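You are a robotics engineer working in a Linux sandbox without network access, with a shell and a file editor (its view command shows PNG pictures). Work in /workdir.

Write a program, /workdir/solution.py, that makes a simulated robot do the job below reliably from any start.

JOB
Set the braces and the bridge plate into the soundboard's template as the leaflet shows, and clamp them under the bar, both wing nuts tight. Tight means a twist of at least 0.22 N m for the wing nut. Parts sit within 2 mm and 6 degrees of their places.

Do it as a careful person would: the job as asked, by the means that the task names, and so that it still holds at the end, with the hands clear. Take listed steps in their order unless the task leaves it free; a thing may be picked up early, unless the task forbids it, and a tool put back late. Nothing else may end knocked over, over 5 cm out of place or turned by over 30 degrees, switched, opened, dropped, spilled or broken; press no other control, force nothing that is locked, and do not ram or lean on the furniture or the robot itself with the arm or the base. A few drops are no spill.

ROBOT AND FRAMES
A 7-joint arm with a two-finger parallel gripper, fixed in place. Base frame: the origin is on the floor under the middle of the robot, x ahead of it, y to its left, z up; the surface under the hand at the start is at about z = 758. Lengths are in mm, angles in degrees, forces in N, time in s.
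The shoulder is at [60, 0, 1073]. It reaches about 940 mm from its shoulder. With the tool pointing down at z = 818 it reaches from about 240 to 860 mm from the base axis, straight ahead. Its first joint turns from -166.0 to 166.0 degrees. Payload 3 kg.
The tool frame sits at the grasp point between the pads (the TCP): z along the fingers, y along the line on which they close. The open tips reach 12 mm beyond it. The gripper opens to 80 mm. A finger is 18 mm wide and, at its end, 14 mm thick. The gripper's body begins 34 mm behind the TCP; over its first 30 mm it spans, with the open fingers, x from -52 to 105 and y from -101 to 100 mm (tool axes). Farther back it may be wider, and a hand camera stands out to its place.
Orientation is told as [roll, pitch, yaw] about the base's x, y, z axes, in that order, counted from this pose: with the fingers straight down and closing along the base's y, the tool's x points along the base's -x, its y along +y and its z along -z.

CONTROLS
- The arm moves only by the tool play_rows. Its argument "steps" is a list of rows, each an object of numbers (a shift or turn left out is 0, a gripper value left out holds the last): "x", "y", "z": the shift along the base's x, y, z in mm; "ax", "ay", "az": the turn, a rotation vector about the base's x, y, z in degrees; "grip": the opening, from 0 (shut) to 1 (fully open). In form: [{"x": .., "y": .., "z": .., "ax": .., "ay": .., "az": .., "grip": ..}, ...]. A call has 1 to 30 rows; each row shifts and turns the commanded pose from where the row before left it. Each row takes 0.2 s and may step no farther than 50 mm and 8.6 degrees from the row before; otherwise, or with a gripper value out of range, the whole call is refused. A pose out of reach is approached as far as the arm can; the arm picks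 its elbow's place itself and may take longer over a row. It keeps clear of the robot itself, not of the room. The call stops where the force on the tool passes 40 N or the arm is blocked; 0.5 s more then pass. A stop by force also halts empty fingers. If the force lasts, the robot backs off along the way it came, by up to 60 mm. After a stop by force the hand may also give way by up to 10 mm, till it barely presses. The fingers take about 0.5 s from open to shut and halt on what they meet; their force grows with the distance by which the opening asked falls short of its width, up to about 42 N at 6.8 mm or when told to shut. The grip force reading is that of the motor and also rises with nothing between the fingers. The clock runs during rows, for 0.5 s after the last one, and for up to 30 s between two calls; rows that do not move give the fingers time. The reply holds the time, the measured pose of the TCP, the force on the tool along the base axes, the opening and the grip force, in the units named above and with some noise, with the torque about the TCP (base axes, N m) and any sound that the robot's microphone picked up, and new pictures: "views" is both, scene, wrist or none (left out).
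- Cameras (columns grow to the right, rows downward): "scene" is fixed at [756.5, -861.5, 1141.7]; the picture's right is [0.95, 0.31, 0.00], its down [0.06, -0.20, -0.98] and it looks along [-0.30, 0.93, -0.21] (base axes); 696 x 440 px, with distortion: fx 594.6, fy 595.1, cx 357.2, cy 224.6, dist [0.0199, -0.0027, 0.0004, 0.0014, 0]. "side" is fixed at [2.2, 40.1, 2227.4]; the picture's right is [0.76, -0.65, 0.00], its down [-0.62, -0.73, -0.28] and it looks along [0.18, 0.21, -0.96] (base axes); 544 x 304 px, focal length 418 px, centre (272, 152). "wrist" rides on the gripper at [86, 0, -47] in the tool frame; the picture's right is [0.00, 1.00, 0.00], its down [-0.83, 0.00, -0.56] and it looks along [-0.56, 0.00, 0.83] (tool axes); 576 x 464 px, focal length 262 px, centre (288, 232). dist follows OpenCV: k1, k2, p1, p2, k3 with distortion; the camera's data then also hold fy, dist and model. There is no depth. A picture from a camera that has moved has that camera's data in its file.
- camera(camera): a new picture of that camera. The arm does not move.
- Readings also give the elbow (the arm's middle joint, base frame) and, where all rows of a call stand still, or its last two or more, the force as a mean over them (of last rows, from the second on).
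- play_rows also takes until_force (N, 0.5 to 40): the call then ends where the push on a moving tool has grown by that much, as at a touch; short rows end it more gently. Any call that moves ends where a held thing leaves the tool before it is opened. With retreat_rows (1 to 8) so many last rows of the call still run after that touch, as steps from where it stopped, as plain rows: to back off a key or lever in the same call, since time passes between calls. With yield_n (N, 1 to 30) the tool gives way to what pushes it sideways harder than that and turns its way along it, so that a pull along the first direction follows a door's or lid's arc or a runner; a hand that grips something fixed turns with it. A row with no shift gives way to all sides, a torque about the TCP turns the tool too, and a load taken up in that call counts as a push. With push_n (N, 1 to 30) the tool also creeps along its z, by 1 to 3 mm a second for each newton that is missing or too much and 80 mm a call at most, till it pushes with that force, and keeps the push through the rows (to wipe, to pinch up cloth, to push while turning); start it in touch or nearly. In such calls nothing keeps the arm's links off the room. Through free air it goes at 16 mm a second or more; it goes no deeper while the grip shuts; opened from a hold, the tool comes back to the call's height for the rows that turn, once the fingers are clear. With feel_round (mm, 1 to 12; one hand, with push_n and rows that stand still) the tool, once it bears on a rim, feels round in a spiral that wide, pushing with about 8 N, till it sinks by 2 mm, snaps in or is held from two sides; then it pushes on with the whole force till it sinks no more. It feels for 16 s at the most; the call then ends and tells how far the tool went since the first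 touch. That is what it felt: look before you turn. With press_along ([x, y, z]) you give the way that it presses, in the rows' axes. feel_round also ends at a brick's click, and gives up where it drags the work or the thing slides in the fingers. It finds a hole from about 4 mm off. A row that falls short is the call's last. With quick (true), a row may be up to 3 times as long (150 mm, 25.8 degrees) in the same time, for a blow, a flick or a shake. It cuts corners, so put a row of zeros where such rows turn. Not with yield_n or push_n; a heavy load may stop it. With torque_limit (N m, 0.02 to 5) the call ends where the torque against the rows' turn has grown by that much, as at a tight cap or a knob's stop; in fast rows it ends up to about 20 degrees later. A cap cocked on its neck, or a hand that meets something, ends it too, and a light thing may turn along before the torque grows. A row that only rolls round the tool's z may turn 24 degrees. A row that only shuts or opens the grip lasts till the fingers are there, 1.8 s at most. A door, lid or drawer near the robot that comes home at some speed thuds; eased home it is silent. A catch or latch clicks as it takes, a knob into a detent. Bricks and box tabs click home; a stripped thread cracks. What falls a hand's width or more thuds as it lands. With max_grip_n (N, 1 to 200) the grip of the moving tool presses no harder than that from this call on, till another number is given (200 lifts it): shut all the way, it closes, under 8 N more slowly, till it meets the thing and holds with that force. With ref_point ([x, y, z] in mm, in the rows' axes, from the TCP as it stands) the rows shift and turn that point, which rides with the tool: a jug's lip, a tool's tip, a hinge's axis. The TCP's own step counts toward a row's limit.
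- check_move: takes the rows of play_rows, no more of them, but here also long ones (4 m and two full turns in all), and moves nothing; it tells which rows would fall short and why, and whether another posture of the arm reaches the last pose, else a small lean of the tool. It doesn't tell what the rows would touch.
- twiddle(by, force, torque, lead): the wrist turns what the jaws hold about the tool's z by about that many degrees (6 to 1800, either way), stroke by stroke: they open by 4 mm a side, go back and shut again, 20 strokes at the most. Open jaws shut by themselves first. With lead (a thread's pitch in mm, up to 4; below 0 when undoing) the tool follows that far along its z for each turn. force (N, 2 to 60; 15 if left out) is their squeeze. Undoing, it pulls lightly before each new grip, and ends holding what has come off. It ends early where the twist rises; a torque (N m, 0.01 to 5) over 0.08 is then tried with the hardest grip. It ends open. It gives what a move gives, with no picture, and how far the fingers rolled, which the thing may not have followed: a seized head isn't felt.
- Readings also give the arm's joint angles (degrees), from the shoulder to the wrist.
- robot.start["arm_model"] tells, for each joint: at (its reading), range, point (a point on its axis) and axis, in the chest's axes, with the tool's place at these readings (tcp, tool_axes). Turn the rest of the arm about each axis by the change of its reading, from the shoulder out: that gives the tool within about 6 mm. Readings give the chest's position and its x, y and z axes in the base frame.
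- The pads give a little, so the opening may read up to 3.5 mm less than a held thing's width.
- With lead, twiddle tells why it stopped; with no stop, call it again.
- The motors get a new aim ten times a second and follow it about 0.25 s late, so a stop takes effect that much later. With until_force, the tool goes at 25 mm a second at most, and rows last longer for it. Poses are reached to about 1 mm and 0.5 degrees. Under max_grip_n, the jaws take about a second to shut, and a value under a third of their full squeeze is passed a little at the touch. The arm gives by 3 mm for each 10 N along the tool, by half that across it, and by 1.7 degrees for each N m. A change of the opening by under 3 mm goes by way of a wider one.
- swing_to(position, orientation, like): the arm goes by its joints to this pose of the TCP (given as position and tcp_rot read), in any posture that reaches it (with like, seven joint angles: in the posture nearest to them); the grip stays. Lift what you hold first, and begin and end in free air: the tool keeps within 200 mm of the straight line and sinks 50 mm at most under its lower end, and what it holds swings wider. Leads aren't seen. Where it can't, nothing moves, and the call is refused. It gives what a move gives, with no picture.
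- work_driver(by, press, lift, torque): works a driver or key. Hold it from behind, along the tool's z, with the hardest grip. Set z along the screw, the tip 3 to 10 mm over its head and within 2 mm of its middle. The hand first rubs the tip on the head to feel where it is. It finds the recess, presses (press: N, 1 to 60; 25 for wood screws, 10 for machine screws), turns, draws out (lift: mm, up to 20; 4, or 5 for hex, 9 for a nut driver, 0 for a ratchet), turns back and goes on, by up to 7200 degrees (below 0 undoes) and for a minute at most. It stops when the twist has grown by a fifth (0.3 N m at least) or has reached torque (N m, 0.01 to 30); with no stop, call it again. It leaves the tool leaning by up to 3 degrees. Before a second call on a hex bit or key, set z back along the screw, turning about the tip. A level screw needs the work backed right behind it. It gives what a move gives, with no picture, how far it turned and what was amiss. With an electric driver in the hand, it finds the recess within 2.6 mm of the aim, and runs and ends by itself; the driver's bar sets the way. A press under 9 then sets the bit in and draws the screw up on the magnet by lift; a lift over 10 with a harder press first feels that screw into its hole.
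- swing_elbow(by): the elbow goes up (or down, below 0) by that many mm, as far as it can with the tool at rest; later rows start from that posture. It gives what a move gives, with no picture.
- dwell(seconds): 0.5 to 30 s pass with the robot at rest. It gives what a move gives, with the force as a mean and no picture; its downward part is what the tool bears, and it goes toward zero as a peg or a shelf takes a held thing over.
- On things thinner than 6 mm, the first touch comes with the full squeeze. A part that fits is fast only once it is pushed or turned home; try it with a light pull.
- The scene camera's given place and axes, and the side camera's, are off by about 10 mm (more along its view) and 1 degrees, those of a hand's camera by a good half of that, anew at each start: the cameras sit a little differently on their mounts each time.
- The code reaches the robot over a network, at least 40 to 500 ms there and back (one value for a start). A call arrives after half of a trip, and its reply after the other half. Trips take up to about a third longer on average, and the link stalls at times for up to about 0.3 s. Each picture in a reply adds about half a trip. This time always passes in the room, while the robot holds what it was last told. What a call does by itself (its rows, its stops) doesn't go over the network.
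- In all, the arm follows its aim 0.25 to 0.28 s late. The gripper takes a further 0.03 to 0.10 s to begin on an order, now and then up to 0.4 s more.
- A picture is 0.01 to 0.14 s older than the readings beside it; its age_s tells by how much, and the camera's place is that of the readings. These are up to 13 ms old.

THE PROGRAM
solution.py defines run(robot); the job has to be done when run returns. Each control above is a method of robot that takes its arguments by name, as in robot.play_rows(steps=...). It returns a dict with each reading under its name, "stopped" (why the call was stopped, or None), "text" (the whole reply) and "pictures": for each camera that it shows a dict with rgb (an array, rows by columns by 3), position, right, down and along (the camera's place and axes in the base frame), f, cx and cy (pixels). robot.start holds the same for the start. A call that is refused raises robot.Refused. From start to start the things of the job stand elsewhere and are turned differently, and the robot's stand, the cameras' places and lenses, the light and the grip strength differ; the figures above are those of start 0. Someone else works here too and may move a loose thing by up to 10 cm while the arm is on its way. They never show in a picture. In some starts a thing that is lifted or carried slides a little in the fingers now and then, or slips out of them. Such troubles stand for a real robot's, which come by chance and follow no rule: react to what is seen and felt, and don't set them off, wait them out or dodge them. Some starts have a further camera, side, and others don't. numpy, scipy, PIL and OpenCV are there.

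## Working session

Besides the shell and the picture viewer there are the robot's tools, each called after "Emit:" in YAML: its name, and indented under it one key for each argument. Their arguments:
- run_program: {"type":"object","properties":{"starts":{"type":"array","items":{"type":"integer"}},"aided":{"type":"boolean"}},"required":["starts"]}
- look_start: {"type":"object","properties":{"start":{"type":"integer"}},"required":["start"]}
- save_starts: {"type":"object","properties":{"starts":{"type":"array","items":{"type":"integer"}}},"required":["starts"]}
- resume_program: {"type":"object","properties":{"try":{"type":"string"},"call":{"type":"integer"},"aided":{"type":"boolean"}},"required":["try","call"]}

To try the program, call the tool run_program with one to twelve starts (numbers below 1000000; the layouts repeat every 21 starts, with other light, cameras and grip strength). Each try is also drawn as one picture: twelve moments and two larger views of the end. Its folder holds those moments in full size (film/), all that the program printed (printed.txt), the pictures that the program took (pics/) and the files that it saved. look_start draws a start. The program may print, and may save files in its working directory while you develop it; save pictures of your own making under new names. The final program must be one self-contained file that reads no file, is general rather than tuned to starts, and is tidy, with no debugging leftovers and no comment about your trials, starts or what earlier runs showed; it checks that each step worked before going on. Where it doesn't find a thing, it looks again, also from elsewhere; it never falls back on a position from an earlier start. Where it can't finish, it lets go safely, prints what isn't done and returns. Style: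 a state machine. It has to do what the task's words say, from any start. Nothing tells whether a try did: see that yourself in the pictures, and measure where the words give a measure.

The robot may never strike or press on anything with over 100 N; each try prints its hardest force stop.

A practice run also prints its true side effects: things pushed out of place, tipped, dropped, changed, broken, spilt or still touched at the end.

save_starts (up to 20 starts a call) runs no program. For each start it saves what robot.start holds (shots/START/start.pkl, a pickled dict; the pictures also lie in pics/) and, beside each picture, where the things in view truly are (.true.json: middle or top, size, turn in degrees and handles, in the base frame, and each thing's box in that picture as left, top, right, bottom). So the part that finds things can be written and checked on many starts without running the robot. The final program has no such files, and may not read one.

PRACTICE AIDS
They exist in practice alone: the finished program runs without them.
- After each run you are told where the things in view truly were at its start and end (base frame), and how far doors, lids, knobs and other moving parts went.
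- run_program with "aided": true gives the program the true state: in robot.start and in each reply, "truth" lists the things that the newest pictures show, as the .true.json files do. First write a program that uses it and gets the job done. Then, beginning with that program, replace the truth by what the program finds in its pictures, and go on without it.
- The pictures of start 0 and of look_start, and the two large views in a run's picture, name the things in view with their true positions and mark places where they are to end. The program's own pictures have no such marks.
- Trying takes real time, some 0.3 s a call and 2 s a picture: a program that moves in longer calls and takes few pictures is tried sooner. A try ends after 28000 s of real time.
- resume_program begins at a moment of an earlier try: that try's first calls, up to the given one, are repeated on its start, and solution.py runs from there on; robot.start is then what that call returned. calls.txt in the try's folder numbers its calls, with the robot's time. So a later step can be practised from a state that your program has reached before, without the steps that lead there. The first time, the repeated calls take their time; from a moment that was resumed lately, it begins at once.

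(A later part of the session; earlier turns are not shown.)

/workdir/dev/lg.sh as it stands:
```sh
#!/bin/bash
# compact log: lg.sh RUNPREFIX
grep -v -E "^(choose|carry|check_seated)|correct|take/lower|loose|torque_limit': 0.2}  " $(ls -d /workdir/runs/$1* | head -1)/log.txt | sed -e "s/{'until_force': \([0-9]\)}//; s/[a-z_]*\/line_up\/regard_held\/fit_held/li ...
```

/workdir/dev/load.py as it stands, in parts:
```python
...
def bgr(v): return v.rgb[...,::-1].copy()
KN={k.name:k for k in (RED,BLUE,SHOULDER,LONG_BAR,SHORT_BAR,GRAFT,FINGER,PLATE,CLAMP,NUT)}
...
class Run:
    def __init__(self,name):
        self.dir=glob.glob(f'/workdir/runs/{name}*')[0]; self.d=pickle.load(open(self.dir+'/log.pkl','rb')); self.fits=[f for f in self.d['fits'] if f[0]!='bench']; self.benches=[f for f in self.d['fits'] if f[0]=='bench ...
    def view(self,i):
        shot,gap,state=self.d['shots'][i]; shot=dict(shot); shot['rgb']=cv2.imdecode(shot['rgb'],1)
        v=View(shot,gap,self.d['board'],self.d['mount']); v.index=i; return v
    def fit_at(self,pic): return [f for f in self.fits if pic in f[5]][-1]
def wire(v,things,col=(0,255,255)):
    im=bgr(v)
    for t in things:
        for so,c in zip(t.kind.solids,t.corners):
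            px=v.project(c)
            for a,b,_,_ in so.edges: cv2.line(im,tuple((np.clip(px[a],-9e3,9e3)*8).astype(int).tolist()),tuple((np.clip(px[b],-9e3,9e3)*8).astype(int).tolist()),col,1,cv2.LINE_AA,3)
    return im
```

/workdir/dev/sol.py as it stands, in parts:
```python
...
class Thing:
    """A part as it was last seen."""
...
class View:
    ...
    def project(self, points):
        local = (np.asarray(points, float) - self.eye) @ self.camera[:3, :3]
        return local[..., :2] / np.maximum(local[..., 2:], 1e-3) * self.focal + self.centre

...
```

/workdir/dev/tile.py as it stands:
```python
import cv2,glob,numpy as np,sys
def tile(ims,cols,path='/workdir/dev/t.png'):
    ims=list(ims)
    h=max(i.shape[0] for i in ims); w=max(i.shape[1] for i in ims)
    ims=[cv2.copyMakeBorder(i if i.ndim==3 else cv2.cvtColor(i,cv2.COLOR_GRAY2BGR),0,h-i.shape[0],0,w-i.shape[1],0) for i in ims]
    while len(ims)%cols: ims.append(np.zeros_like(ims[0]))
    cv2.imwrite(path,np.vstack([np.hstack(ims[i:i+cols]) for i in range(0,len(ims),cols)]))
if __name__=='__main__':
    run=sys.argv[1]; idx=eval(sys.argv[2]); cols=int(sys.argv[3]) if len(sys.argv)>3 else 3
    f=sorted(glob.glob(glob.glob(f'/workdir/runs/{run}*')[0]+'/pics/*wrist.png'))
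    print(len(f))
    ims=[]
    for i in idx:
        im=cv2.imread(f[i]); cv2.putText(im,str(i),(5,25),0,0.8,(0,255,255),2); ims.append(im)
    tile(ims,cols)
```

Emit:
run_program:
  starts: [1,3,7,9,15,20]

```text
start 1: the program ran to its end; ended at 785 s after 397 calls; force stops 0; side effects: none; picture: runs/017_start1/film.png
truly, at the start (base frame, mm): red-marked cross brace middle [273.0, 600.0, 748.0], turned 52.0 degrees; blue-marked cross brace middle [130.0, 540.0, 748.0], turned -133.0 degrees; wide shoulder brace middle [121.0, 602.0, 748.0], turned -129.0 degrees; long tone bar middle [163.0, 776.0, 748.0], turned 137.0 degrees; short tone bar middle [552.0, 115.0, 748.0], turned 53.0 degrees; finger brace middle [519.0, 136.0, 746.0], turned 66.0 degrees; finger brace middle [606.0, -13.0, 746.0], turned 64.0 degrees; finger brace middle [670.0, 135.0, 746.0], turned 0.0 degrees; finger brace middle [659.0, 17.0, 746.0], turned 94.0 degrees; flat neck graft middle [584.0, 62.0, 744.0], turned -106.0 degrees; bridge plate middle [795.0, 252.0, 756.0], turned 8.0 degrees; clamp bar middle [262.0, 284.0, 749.0], turned 140.0 degrees; wing nut middle [771.0, 76.0, 750.0], turned 143.0 degrees; wing nut middle [645.0, -42.0, 750.0], turned -83.0 degrees
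truly, at the end (base frame, mm): red-marked cross brace middle [411.0, 373.0, 768.0], turned 0.0 degrees; blue-marked cross brace middle [441.0, 403.0, 768.0], turned -90.0 degrees; wide shoulder brace middle [121.0, 602.0, 748.0], turned -129.0 degrees; long tone bar middle [363.0, 458.0, 768.0], turned 60.0 degrees; short tone bar middle [326.0, 468.0, 768.0], turned 63.0 degrees; finger brace middle [341.0, 342.0, 767.0], turned 90.0 degrees; finger brace middle [472.0, 474.0, 768.0], turned -180.0 degrees; finger brace middle [516.0, 321.0, 771.0], turned -50.0 degrees; finger brace middle [471.0, 433.0, 767.0], turned 180.0 degrees; flat neck graft middle [584.0, 62.0, 744.0], turned -106.0 degrees; bridge plate middle [394.0, 420.0, 763.0], turned -45.0 degrees; clamp bar middle [262.0, 284.0, 749.0], turned 140.0 degrees; wing nut middle [771.0, 76.0, 750.0], turned 143.0 degrees; wing nut middle [645.0, -42.0, 750.0], turned -83.0 degrees; leaflet middle [578.0, 650.0, 873.0], turned -41.0 degrees
take: the finger brace is not between the fingers
carry: the part has left the hand
carry: the part has left the hand
The finger brace is not found.
The finger brace is not found.
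The finger brace is not found.
The finger brace is not found.
Not done: finger brace, flat neck graft, wide shoulder brace, clamp bar, wing nut, wing nut

start 3: the program ran to its end; ended at 390 s after 198 calls; force stops 0; side effects: none; picture: runs/017_start3/film.png
truly, at the start (base frame, mm): red-marked cross brace middle [192.0, 593.0, 748.0], turned 43.0 degrees; blue-marked cross brace middle [185.0, 660.0, 748.0], turned 51.0 degrees; wide shoulder brace middle [166.0, 721.0, 748.0], turned 33.0 degrees; long tone bar middle [138.0, 816.0, 748.0], turned 45.0 degrees; short tone bar middle [556.0, 190.0, 748.0], turned 47.0 degrees; finger brace middle [468.0, 105.0, 746.0], turned 104.0 degrees; finger brace middle [576.0, 32.0, 746.0], turned -154.0 degrees; finger brace middle [607.0, 121.0, 746.0], turned -155.0 degrees; finger brace middle [751.0, 102.0, 746.0], turned 154.0 degrees; flat neck graft middle [531.0, 217.0, 744.0], turned -127.0 degrees; bridge plate middle [691.0, 193.0, 756.0], turned 41.0 degrees; clamp bar middle [286.0, 314.0, 749.0], turned -43.0 degrees; wing nut middle [732.0, 410.0, 750.0], turned 38.0 degrees; wing nut middle [819.0, 241.0, 750.0], turned -17.0 degrees
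truly, at the end (base frame, mm): red-marked cross brace middle [410.0, 443.0, 768.0], turned 0.0 degrees; blue-marked cross brace middle [440.0, 474.0, 768.0], turned -90.0 degrees; wide shoulder brace middle [166.0, 721.0, 748.0], turned 33.0 degrees; long tone bar middle [369.0, 541.0, 771.0], turned 60.0 degrees; short tone bar middle [556.0, 190.0, 748.0], turned 47.0 degrees; finger brace middle [468.0, 105.0, 746.0], turned 104.0 degrees; finger brace middle [576.0, 32.0, 746.0], turned -154.0 degrees; finger brace middle [607.0, 121.0, 746.0], turned -155.0 degrees; finger brace middle [751.0, 102.0, 746.0], turned 154.0 degrees; flat neck graft middle [531.0, 217.0, 744.0], turned -127.0 degrees; bridge plate middle [393.0, 490.0, 763.0], turned -45.0 degrees; clamp bar middle [286.0, 314.0, 749.0], turned -43.0 degrees; wing nut middle [732.0, 410.0, 750.0], turned 38.0 degrees; wing nut middle [819.0, 241.0, 750.0], turned -17.0 degrees
check_seated: the long tone bar is not seen in its place
The long tone bar is not found.
The long tone bar is not found.
The long tone bar is not found.
Not done: long tone bar, short tone bar, finger brace, finger brace, finger brace, finger brace, flat neck graft, wide shoulder brace, clamp bar, wing nut, wing nut

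start 7: the program ran to its end; ended at 1495 s after 744 calls; force stops 1, the hardest at 40 N; side effects: none; picture: runs/017_start7/film.png
truly, at the start (base frame, mm): red-marked cross brace middle [293.0, 635.0, 748.0], turned -121.0 degrees; blue-marked cross brace middle [276.0, 766.0, 748.0], turned 64.0 degrees; wide shoulder brace middle [89.0, 657.0, 748.0], turned -51.0 degrees; long tone bar middle [189.0, 836.0, 748.0], turned 23.0 degrees; short tone bar middle [435.0, 207.0, 748.0], turned 138.0 degrees; finger brace middle [780.0, 38.0, 746.0], turned 125.0 degrees; finger brace middle [648.0, 17.0, 746.0], turned -135.0 degrees; finger brace middle [715.0, 206.0, 746.0], turned 7.0 degrees; finger brace middle [621.0, 92.0, 746.0], turned 74.0 degrees; flat neck graft middle [739.0, 135.0, 744.0], turned 42.0 degrees; bridge plate middle [775.0, 283.0, 756.0], turned 52.0 degrees; clamp bar middle [382.0, 325.0, 749.0], turned -45.0 degrees; wing nut middle [823.0, 309.0, 750.0], turned -35.0 degrees; wing nut middle [672.0, 275.0, 750.0], turned 68.0 degrees
truly, at the end (base frame, mm): red-marked cross brace middle [482.0, 443.0, 768.0], turned 0.0 degrees; blue-marked cross brace middle [512.0, 473.0, 768.0], turned -90.0 degrees; wide shoulder brace middle [588.0, 366.0, 768.0], turned -135.0 degrees; long tone bar middle [433.0, 529.0, 768.0], turned -120.0 degrees; short tone bar middle [396.0, 538.0, 768.0], turned 63.0 degrees; finger brace middle [412.0, 412.0, 767.0], turned -90.0 degrees; finger brace middle [452.0, 413.0, 767.0], turned -89.0 degrees; finger brace middle [543.0, 543.0, 767.0], turned 0.0 degrees; finger brace middle [542.0, 503.0, 767.0], turned -180.0 degrees; flat neck graft middle [607.0,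 348.0, 765.0], turned 45.0 degrees; bridge plate middle [465.0, 490.0, 763.0], turned -45.0 degrees; clamp bar middle [499.0, 456.0, 785.0], turned -45.0 degrees; wing nut middle [356.0, 599.0, 804.0], turned 178.0 degrees; wing nut middle [641.0, 313.0, 806.0], turned 141.0 degrees; leaflet middle [721.0, 652.0, 873.0], turned -53.0 degrees
slide_clear: the long tone bar did not slide along
slide_clear: the long tone bar did not slide along
slide_clear: the long tone bar did not slide along
slide_clear: the long tone bar did not slide along
slide_clear: the long tone bar did not slide along
run_nut_down: the arm was stopped (stopped in row 1: the force on the tool passed its limit at 40 N (the readings are from after the stop); the commanded pose is now the measured one)
The wing nut is not found.
The wing nut is not found.
choose: the hand has no room at the wing nut
The wing nut is not found.
Not done: wing nut

start 9: the program ran to its end; ended at 948 s after 511 calls; force stops 0; side effects: none; picture: runs/017_start9/film.png
truly, at the start (base frame, mm): red-marked cross brace middle [183.0, 468.0, 748.0], turned -130.0 degrees; blue-marked cross brace middle [145.0, 488.0, 748.0], turned 47.0 degrees; wide shoulder brace middle [167.0, 582.0, 748.0], turned 46.0 degrees; long tone bar middle [36.0, 514.0, 748.0], turned 38.0 degrees; short tone bar middle [621.0, 82.0, 748.0], turned 54.0 degrees; finger brace middle [525.0, 62.0, 746.0], turned -178.0 degrees; finger brace middle [708.0, 324.0, 746.0], turned 6.0 degrees; finger brace middle [625.0, 175.0, 746.0], turned 26.0 degrees; finger brace middle [579.0, -84.0, 746.0], turned 137.0 degrees; flat neck graft middle [732.0, 14.0, 744.0], turned -131.0 degrees; bridge plate middle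 [752.0, 161.0, 756.0], turned 55.0 degrees; clamp bar middle [325.0, 158.0, 749.0], turned -42.0 degrees; wing nut middle [784.0, -49.0, 750.0], turned 158.0 degrees; wing nut middle [621.0, -132.0, 750.0], turned -61.0 degrees
truly, at the end (base frame, mm): red-marked cross brace middle [411.0, 302.0, 768.0], turned 0.0 degrees; blue-marked cross brace middle [441.0, 332.0, 768.0], turned -90.0 degrees; wide shoulder brace middle [517.0, 226.0, 768.0], turned -135.0 degrees; long tone bar middle [363.0, 388.0, 768.0], turned 60.0 degrees; short tone bar middle [326.0, 397.0, 768.0], turned 63.0 degrees; finger brace middle [472.0, 362.0, 767.0], turned 180.0 degrees; finger brace middle [381.0, 271.0, 767.0], turned -90.0 degrees; finger brace middle [341.0, 271.0, 767.0], turned 90.0 degrees; finger brace middle [471.0, 402.0, 767.0], turned -179.0 degrees; flat neck graft middle [537.0, 206.0, 765.0], turned -135.0 degrees; bridge plate middle [393.0, 348.0, 763.0], turned -45.0 degrees; clamp bar middle [428.0, 315.0, 785.0], turned -45.0 degrees; wing nut middle [571.0, 172.0, 804.0], turned -62.0 degrees; wing nut middle [285.0, 457.0, 804.0], turned -47.0 degrees
slide_clear: the finger brace did not slide along

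start 15: the program ran to its end; ended at 305 s after 149 calls; force stops 0; side effects: none; picture: runs/017_start15/film.png
truly, at the start (base frame, mm): red-marked cross brace middle [176.0, 727.0, 748.0], turned -117.0 degrees; blue-marked cross brace middle [-88.0, 776.0, 748.0], turned -129.0 degrees; wide shoulder brace middle [-23.0, 624.0, 748.0], turned 147.0 degrees; long tone bar middle [81.0, 833.0, 748.0], turned -156.0 degrees; short tone bar middle [504.0, 221.0, 748.0], turned 152.0 degrees; finger brace middle [525.0, 87.0, 746.0], turned 103.0 degrees; finger brace middle [603.0, 405.0, 746.0], turned 140.0 degrees; finger brace middle [352.0, 169.0, 746.0], turned 61.0 degrees; finger brace middle [551.0, 134.0, 746.0], turned -65.0 degrees; flat neck graft middle [440.0, 128.0, 744.0], turned -47.0 degrees; bridge plate middle [601.0, 291.0, 756.0], turned 61.0 degrees; clamp bar middle [219.0, 221.0, 749.0], turned 134.0 degrees; wing nut middle [646.0, 184.0, 750.0], turned -142.0 degrees; wing nut middle [638.0, 66.0, 750.0], turned 103.0 degrees; leaflet middle [498.0, 654.0, 873.0], turned -43.0 degrees; bridge plate rest middle [601.0, 291.0, 747.0], turned -29.0 degrees
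truly, at the end (base frame, mm): red-marked cross brace middle [269.0, 443.0, 768.0], turned 0.0 degrees; blue-marked cross brace middle [-81.0, 769.0, 744.0], turned -129.0 degrees; wide shoulder brace middle [-23.0, 624.0, 748.0], turned 147.0 degrees; long tone bar middle [81.0, 833.0, 748.0], turned -156.0 degrees; short tone bar middle [504.0, 221.0, 748.0], turned 152.0 degrees; finger brace middle [525.0, 87.0, 746.0], turned 103.0 degrees; finger brace middle [603.0, 405.0, 746.0], turned 140.0 degrees; finger brace middle [352.0, 169.0, 746.0], turned 61.0 degrees; finger brace middle [551.0, 134.0, 746.0], turned -65.0 degrees; flat neck graft middle [440.0, 128.0, 744.0], turned -47.0 degrees; bridge plate middle [253.0, 491.0, 763.0], turned -45.0 degrees; clamp bar middle [219.0, 221.0, 749.0], turned 134.0 degrees; wing nut middle [646.0, 184.0, 750.0], turned -142.0 degrees; wing nut middle [638.0, 66.0, 750.0], turned 103.0 degrees; leaflet middle [498.0, 654.0, 873.0], turned -43.0 degrees
slide_clear: the blue-marked cross brace did not slide along
The blue-marked cross brace is not found.
The blue-marked cross brace is not found.
The blue-marked cross brace is not found.
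Not done: blue-marked cross brace, long tone bar, short tone bar, finger brace, finger brace, finger brace, finger brace, flat neck graft, wide shoulder brace, clamp bar, wing nut, wing nut

start 20: the program ran to its end; ended at 1038 s after 576 calls; force stops 0; side effects: none; picture: runs/017_start20/film.png
truly, at the start (base frame, mm): red-marked cross brace middle [-8.0, 817.0, 748.0], turned 52.0 degrees; blue-marked cross brace middle [188.0, 750.0, 748.0], turned 46.0 degrees; wide shoulder brace middle [43.0, 737.0, 748.0], turned -118.0 degrees; long tone bar middle [166.0, 690.0, 748.0], turned -133.0 degrees; short tone bar middle [692.0, 428.0, 748.0], turned 152.0 degrees; finger brace middle [569.0, 281.0, 746.0], turned -165.0 degrees; finger brace middle [752.0, 324.0, 746.0], turned -152.0 degrees; finger brace middle [616.0, 279.0, 746.0], turned -144.0 degrees; finger brace middle [746.0, 245.0, 746.0], turned -5.0 degrees; flat neck graft middle [637.0, 195.0, 744.0], turned -31.0 degrees; bridge plate middle [641.0, 349.0, 756.0], turned 51.0 degrees; clamp bar middle [274.0, 398.0, 749.0], turned 141.0 degrees; wing nut middle [501.0, 319.0, 750.0], turned 23.0 degrees; wing nut middle [514.0, 205.0, 750.0], turned -129.0 degrees
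truly, at the end (base frame, mm): red-marked cross brace middle [375.0, 549.0, 768.0], turned 0.0 degrees; blue-marked cross brace middle [405.0, 579.0, 768.0], turned -90.0 degrees; wide shoulder brace middle [482.0, 473.0, 768.0], turned 45.0 degrees; long tone bar middle [327.0, 635.0, 768.0], turned 60.0 degrees; short tone bar middle [291.0, 645.0, 768.0], turned -117.0 degrees; finger brace middle [305.0, 518.0, 767.0], turned -90.0 degrees; finger brace middle [345.0, 518.0, 767.0], turned -90.0 degrees; finger brace middle [436.0, 649.0, 767.0], turned -180.0 degrees; finger brace middle [436.0, 610.0, 767.0], turned 0.0 degrees; flat neck graft middle [501.0, 453.0, 765.0], turned 45.0 degrees; bridge plate middle [358.0, 596.0, 763.0], turned -45.0 degrees; clamp bar middle [392.0, 562.0, 785.0], turned 135.0 degrees; wing nut middle [535.0, 419.0, 804.0], turned 144.0 degrees; wing nut middle [250.0, 705.0, 804.0], turned -5.0 degrees; leaflet middle [643.0, 687.0, 873.0], turned -47.0 degrees; bridge plate rest middle [641.0, 349.0, 747.0], turned -39.0 degrees
carry: the part has left the hand
slide_clear: the wing nut did not slide along
```

```bash
cd /workdir; for s in 1 3 7 9 15 20; do echo "=== $s"; dev/lg.sh 017_start$s/ 2>/dev/null >/dev/null; grep -B7 -E "TROUBLE" runs/017_start$s/log.txt | grep -v -E "^(--|choose|take |carry |check_seated )|correct|loose" | sed -e "s/{'until_force': \([0-9]\)}//; s/[a-z_]*\/line_up\/regard_held\/fit_held/line/; s/take\/regard_held\/fit_held/lift/; s/ T \[.*gap/ gap/; s/np.float64//; s/array//g; s/  */ /g" | cut -c1-175 | head -24; done
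```

```text
=== 1
 part [423.63 -96.72 0. ] -41 grasp (([ 0. , 0. , 17.7]), 180, ([0., 0.]), 19, (0.5)) slide False cpu 0
 fit take/hover finger brace [ 0.39 -0.13 0. 0. 0. -0.14] 0.85 pics [38]
 play take/lower [-1.47 -0.53 1.76 0.05 -0.3 -0.08] F [-1.2 -0.21 -0.1 ] gap 19.3
 TROUBLE the finger brace is not between the fingers
 play take/lower [-2.58 -3.52 -0.33 -0.01 0.3 0.08] F [ 0.5 -0.78 -0.5 ] gap 19.5
 fit lift finger brace [ 0.04 -0.06 0.17 -0.01 -0.17 0.01] 0.5 pics [51]
 fit lift finger brace [ 2.55 0.01 -0.91 -0.02 -1.82 0.01] 0.5 pics [51]
 EXC carry/travel the part has left the hand at [82.45 88.36 66.96] gap 0.0 t 340.3 stopped in row 10: the held thing left the tool; the commanded pose is now the measured one
 TROUBLE the part has left the hand
 play take/lower [-0.47 1.1 0.68 0.07 -0.05 0.24] F [-0.07 -0.78 0.1 ] gap 19.3
 fit lift finger brace [0.04 0.08 0.03 0.02 0.34 0.02] 0.5 pics [74]
 fit lift finger brace [-2.55 0.02 -1.11 0.01 2.12 0.02] 0.57 pics [74]
 EXC carry/travel the part has left the hand at [ 10.4 -58.1 87.3] gap 0.0 t 486.6 stopped in row 15: the held thing left the tool; the commanded pose is now the measured one
 TROUBLE the part has left the hand
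=== 3
 play seat/lower in row 6: TOUCH [ 0.19 0.07 2.93 0.09 -0.2 0.33] F [ 0.64 -0.49 0. ] gap 7.0
 play seat {'push_n': 8, 'feel_round': 3} in row 2: it sank and bears again, or is held from two sides [-1.44 8.77 1.03 0.28 0.64 -0.05] F [ 1. -0.44 7.56] gap 7.0
 play seat/lower in row 3: TOUCH [-1.44 8.77 1.03 0.3 0.55 -0.08] F [-0.92 -0.07 0.7 ] gap 7.0
 play seat {'push_n': 8, 'feel_round': 3} in row 2: it sank and bears again, or is held from two sides [-2.99 11.03 0.93 0.43 0.48 -0.6 ] F [-0.59 -0.35 8.03] gap 7.0
 fit check_seated long tone ba [ 0.16 -0.03 0.87 0.44 -4.78 -0.29] 0.28 pics [36, 37]
 TROUBLE the long tone bar is not seen in its place
=== 7
 part [-487.03 47.65 0. ] 68 grasp None slide [ 10.42 -59.09] cpu 6
slide_clear long tone bar t 176.0 pic 28
 fit slide_clear/hover long tone ba [-0.78 0.04 0. 0. 0. -0.06] 0.35 pics [28]
 play slide_clear/lower in row 11: TOUCH [-2.48 -0.23 3.02 -0.05 0.04 0.16] F [ 0.64 -0.49 1.1 ] gap 0.0
 play slide_clear {'push_n': 4} [-1.77 1.78 -9.8 0.28 0.14 0.05] F [0.14 0.71 1.1 ] gap 0.0
 fit slide_clear long tone ba [0. 0. 0. 0. 0. 0.] 0.0 pics [29, 30]
 TROUBLE the long tone bar did not slide along
 part [-497.05 23.28 0. ] 70 grasp None slide [ 10.42 -59.09] cpu 7
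slide_clear long tone bar t 254.2 pic 42
 fit slide_clear/hover long tone ba [-0.81 -0.26 0. 0. 0. -0.29] 0.81 pics [42]
 play slide_clear/lower in row 11: TOUCH [ 0.8 -0.55 4.28 0.05 -0.02 -0.19] F [ 0.21 -0.35 -0.5 ] gap 0.2
 play slide_clear {'push_n': 4} [ -5.16 1.2 -15.5 0.04 0.09 -0. ] F [-0.64 0.07 -0.8 ] gap 0.2
 fit slide_clear long tone ba [0. 0. 0. 0. 0. 0.] 0.0 pics [43, 44]
 TROUBLE the long tone bar did not slide along
 part [-506.06 14. 0. ] 69 grasp None slide [ 10.42 -59.09] cpu 6
slide_clear long tone bar t 339.1 pic 56
 fit slide_clear/hover long tone ba [-0.48 -0.01 0. 0. 0. -0.29] 0.73 pics [56]
 play slide_clear/lower in row 10: TOUCH [ 1.94 0.23 4.56 -0.02 -0.12 -0.29] F [0.21 0.07 0.6 ] gap 0.0
 play slide_clear {'push_n': 4} [ -8.07 3.09 -13.4 0.12 0.06 -0.05] F [-0.07 0.78 0.2 ] gap 0.0
 fit slide_clear long tone ba [ 0. 0. 0. 0. 0. -0.] 0.0 pics [57, 58]
 TROUBLE the long tone bar did not slide along
 part [-512.31 0.22 0. ] 69 grasp None slide [ 10.42 -59.09] cpu 6
slide_clear long tone bar t 425.0 pic 70
 fit slide_clear/hover long tone ba [-0.51 0.32 0. 0. 0. -0.17] 0.76 pics [70]
=== 9
 part [238.72 39.86 0. ] 72 grasp None slide [15.32 12.86] cpu 0
slide_clear finger brace t 336.9 pic 48
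 fit slide_clear/hover finger brace [ 0.56 -0.2 0. 0. 0. -0.19] 0.82 pics [48]
 play slide_clear/lower in row 10: TOUCH [-0.29 0.06 4.12 -0.12 -0.24 -0.12] F [-0.35 0.78 1.1 ] gap 0.0
 play slide_clear {'push_n': 4} [ 0.28 -0.18 -0.4 -0.1 -0.02 -0.02] F [ 0.49 -0.5 1.4 ] gap 0.0
 fit slide_clear finger brace [-1.76 -1.02 0. 0. 0. -1.01] 0.03 pics [49, 50]
 TROUBLE the finger brace did not slide along
=== 15
 part [-491.07 -38.21 0. ] -84 grasp None slide [40. 0.] cpu 8
slide_clear blue-marked cross brace t 121.1 pic 23
 fit slide_clear/hover blue-marked [0.21 0.33 0. 0. 0. 0.09] 0.85 pics [23]
 play slide_clear/lower in row 10: TOUCH [ 0.92 2.5 2.4 0.06 -0.08 -0.3 ] F [0.35 0.35 1.1 ] gap 0.0
 play slide_clear {'push_n': 4} [-0.61 0.07 -9.4 0. 0. 0. ] F [-0.07 0.21 0.2 ] gap 0.0
 fit slide_clear blue-marked [-0. -0. 0. 0. 0. 0.] 0.0 pics [24, 25]
 TROUBLE the blue-marked cross brace did not slide along
=== 20
 play take/lower [-0.73 -0.07 -0.75 -0.1 0.25 0.1 ] F [-0.5 0.78 -0.9 ] gap 20.2
 fit lift blue-marked [ 0.12 0.06 0.07 -0.1 -0. -0.16] 0.59 pics [28]
 fit lift blue-marked [ 0.1 0.07 0.42 -0.23 0.24 -0.18] 0.59 pics [28]
 EXC carry/travel the part has left the hand at [-224.86 53.88 104.95] gap 0.0 t 170.0 stopped in row 8: the held thing left the tool; the commanded pose is now the measured o
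 TROUBLE the part has left the hand
 part [248.61 -94.93 0. ] 68 grasp None slide [10. 0.] cpu 1
slide_clear wing nut t 829.8 pic 97
 fit slide_clear/hover wing nut [ 0.12 -0.67 0. 0. 0. 0.5 ] 0.74 pics [97]
 play slide_clear/lower in row 10: TOUCH [-0.13 0.9 4.36 -0.35 0.03 -0.02] F [0.14 0.57 0.1 ] gap 22.3
 play slide_clear {'push_n': 4} [-1.3 0.51 0. 0.13 0.06 0.1 ] F [-1.84 -0.43 4.4 ] gap 22.3
 fit slide_clear wing nut [-0.35 1.63 0. 0. 0. 1.64] 0.02 pics [98, 99]
 TROUBLE the wing nut did not slide along
```

```bash
cd /workdir; cat > dev/show2.py <<'EOF'
# show2.py cols RUN:pic ...  (wire overlay of the fit's start pose, cropped)
from load import *
ims=[]; Rs={}
for a in sys.argv[2:]:
    r,i=a.split(':'); R=Rs.setdefault(r,None) or Run(r); Rs[r]=R; full=i[0]=='f'; i=int(i.lstrip('f')); v=R.view(i)
    if full: im=bgr(v)
    else:
        f=R.fit_at(i); t=Thing(KN[f[1]],f[2]); im=wire(v,[t])
        px=np.clip(v.project(np.concatenate(t.corners)),0,[576,464]); c=(px.min(0)+px.max(0))/2; Z=min(3,464/(np.ptp(px,axis=0).max()+90))
        im=cv2.warpAffine(im,np.array([[Z,0,232-Z*c[0]],[0,Z,232-Z*c[1]]]),(464,464),flags=cv2.INTER_CUBIC)
    cv2.putText(im,a[4:],(5,25),0,0.7,(0,255,255),2); ims.append(im)
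tile(ims,int(sys.argv[1]))
EOF
sed -i "s#glob.glob(f'/workdir/runs/{name}\*')\[0\]#sorted(glob.glob(f'/workdir/runs/{name}*'),key=len)[0]#" dev/load.py
python3 dev/show2.py 4 017_start15:23 017_start15:24 017_start7:42 017_start7:43 017_start9:49 017_start20:98 017_start3:36 017_start3:37
```

```text
(no output)
```

View /workdir/dev/t.png

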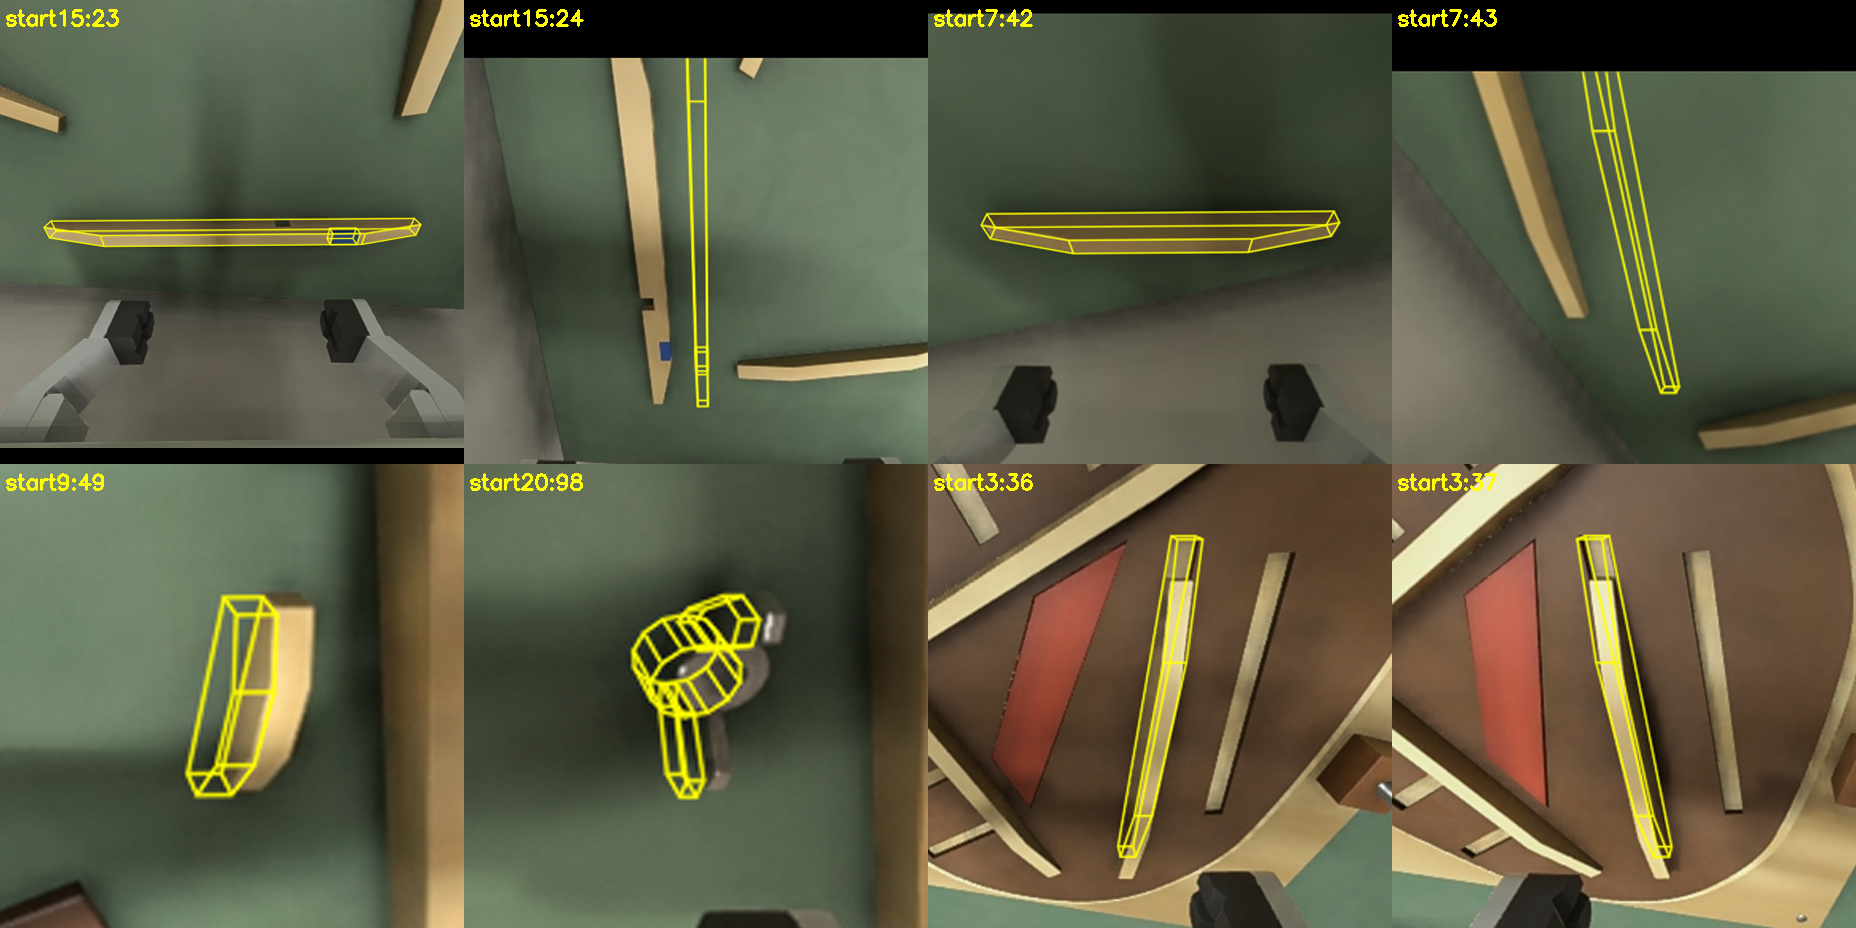

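```bash
cd /workdir
F='s/{.until_force.: \([0-9]\)}//; s/ T \[.*gap/ gap/; s/np.float64//; s/array//g; s/  */ /g'
grep -A7 -m2 -B1 "423.63" runs/017_start1/log.txt | sed -e "$F" | cut -c1-170; grep -B5 -A1 -e "-2.58 -3.52" runs/017_start1/log.txt | sed -e "$F" | cut -c1-170; echo; grep -B22 -m1 "TROUBLE the arm was" runs/017_start7/log.txt | sed -e "$F" | cut -c1-170
cat runs/017*/log.txt | grep -E "take/lower" | sed -e 's/.*} *\(in row [0-9]*: TOUCH\)\? *\[//; s/\].*//' | python3 -c "
import sys,numpy as np; a=np.loadtxt(sys.stdin); np.set_printoptions(precision=2,suppress=True); print(len(a),a.mean(0),a.std(0),np.abs(a).max(0))"
```

```text
choose finger brace t 258.6 pic 38
 part [423.63 -96.72 0. ] -41 grasp (([ 0. , 0. , 17.7]), 180, ([0., 0.]), 19, (0.5)) slide False cpu 0
take finger brace t 258.6 pic 38
 fit take/hover finger brace [ 0.39 -0.13 0. 0. 0. -0.14] 0.85 pics [38]
 play take/correct [-0.34 -0.25 -0.02 0.05 -0.3 -0.08] F [-0.07 0.07 -0.3 ] gap 19.3
 play take/lower [-1.47 -0.53 1.76 0.05 -0.3 -0.08] F [-1.2 -0.21 -0.1 ] gap 19.3
 play take/correct [-0.13 0.39 -0.52 -0.08 0.47 -0.08] F [ 0.78 -0.07 -0.3 ] gap 19.3
 TROUBLE the finger brace is not between the fingers
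recover finger brace t 271.9 pic 39
choose finger brace t 316.8 pic 50
 part [347.74 -5.59 0. ] 45 grasp (([ 0. , 0. , 17.7]), 0, ([0., 0.]), 19, (0.5)) slide False cpu 0
take finger brace t 316.8 pic 50
 fit take/hover finger brace [-0.71 0.16 0. 0. 0. 0.07] 0.74 pics [50]
 play take/correct [-0.96 -1.46 -0.52 -0.01 0.3 0.08] F [-0.57 0.56 0.6 ] gap 19.5
 play take/lower [-2.58 -3.52 -0.33 -0.01 0.3 0.08] F [ 0.5 -0.78 -0.5 ] gap 19.5
 play take/correct [-0.11 0.52 -0.32 -0.3 -0.12 0.08] F [0.14 0. 0. ] gap 19.5

 play take/correct [ 0.22 -0.66 -0.27 0.4 0.17 -0.44] F [0.56 0.99 0.3 ] gap 21.6
 fit take/regard_held/fit_held wing nut [ 0.04 -0.44 0.02 0.2 -0.05 -0. ] 0.21 pics [148]
 fit take/regard_held/fit_held wing nut [-3.45 0.41 1.01 -0.01 5.02 0.08] 0.26 pics [148]
carry wing nut t 1211.0 pic 149
start_nut wing nut t 1215.1 pic 149
 fit start_nut/line_up/regard_held/fit_held wing nut [ 0.05 -0.15 -0.27 0.03 -0. -0.14] 0.37 pics [149]
 fit start_nut/line_up/regard_held/fit_held wing nut [ 2.38 1.5 -1.32 -0.2 2.27 -0.3 ] 0.37 pics [149]
 play start_nut/line_up/correct [-0.39 -0.31 6.37 -0.16 -0.14 0.02] F [ 0. -0.14 -0.2 ] gap 14.0
 play start_nut/lower in row 6: TOUCH [ 0.25 -0.67 0.27 -0.16 -0.14 0.02] F [-0.64 0.49 0.1 ] gap 14.0
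 play start_nut {'push_n': 4} [-11.97 -4.46 -5.23 0.06 1.06 179.88] F [-3.8 -4.54 3.1 ] gap 14.0
run_nut_down wing nut t 1225.5 pic 150
 play run_nut_down/correct [-0.24 -0.72 0.03 -0.31 0.12 0.08] F [-0.57 0.14 0.5 ] gap 50.0
 play run_nut_down {'torque_limit': 0.2} [-0.46 1.33 0.73 0.05 -0.13 0.38] F [-0.73 5.65 0.3 ] gap 14.3
 play run_nut_down {'torque_limit': 0.2} [-0.03 1.19 0.63 0.14 -0.09 0.28] F [0.33 6.15 0.5 ] gap 14.0
 play run_nut_down {'torque_limit': 0.2} [-0.67 0.97 0.53 -0.08 -0.09 -0.02] F [-2.7 3.52 0.5 ] gap 14.3
 play run_nut_down {'torque_limit': 0.2} [ 0.6 1.54 0.63 0.01 -0.05 0.18] F [0.12 5.23 0.7 ] gap 14.3
 play run_nut_down {'torque_limit': 0.2} [-0.46 1.47 0.53 0.05 0.09 0.28] F [0.61 6.58 0.8 ] gap 14.0
 play run_nut_down {'torque_limit': 0.2} [-0.32 1.47 -0.07 0.01 -0.05 0.08] F [ 1.19 3.75 -0.1 ] gap 14.4
 play run_nut_down {'torque_limit': 0.2} [-0.17 1.33 0.53 -0.04 0.04 0.18] F [ 0.38 9.76 -0.2 ] gap 14.2
 play run_nut_down {'torque_limit': 0.2} [-0.67 0.97 0.63 0.09 0. 0.38] F [-1.29 5.09 1.8 ] gap 14.0
 play run_nut_down {'torque_limit': 0.2} [-0.25 1.26 -0.07 0.01 -0.05 0.28] F [-2.08 7.42 0.4 ] gap 14.1
 play run_nut_down/set_gap {} in row 1: the force on the tool passed its limit at 40 N (the readings are from af [-0.67 1.25 0.8 -0.03 -0.41 -0.02] F [-0.49 0.2 0.23] gap
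 TROUBLE the arm was stopped (stopped in row 1: the force on the tool passed its limit at 40 N (the readings are from after the stop); the commanded pose is now the measu
61 [-0.08  0.02 -0.14 -0.04 -0.02  0.  ] [0.95 0.91 0.99 0.13 0.16 0.17] [2.61 3.52 2.94 0.36 0.43 0.42]
```

```bash
cd /workdir; ls dev dev/src; wc -l dev/src/*; ls runs 2>/dev/null | tail -30; ls
```

```text
dev:
a.py
b.py
ba8.pkl
base.py
build.py
c.py
d.py
fitgeo.py
geo.py
init.pkl
lay.py
lg.sh
load.py
m_scene_0.png
m_scene_1.png
m_scene_2.png
m_side_0.png
m_side_1.png
m_side_2.png
m_wrist_0.png
m_wrist_1.png
m_wrist_2.png
mont.py
show.py
show2.py
sol.py
src
t.png
t2.png
tail_lib.py
tail_log.py
tail_survey.py
tail_x1.py
tail_x2.py
tail_x3.py
tail_x4.py
tile.py

dev/src:
10_model.py
20_view.py
30_fit.py
40_plan.py
50_arm.py
60_job.py
  262 dev/src/10_model.py
  238 dev/src/20_view.py
  285 dev/src/30_fit.py
  294 dev/src/40_plan.py
  105 dev/src/50_arm.py
  380 dev/src/60_job.py
 1564 total
008_start4
008_start5
008_start6
008_start7
008_start8
008_start9
009_start11
009_start12
009_start13
009_start14
009_start15
009_start16
009_start17
009_start18
009_start19
009_start20
010_start4
011_start4
012_start12
013_start12
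014_start12
015_start12
016_start12
016_start4
017_start1
017_start15
017_start20
017_start3
017_start7
017_start9
dev
pics
runs
shots
solution.py
start0
```

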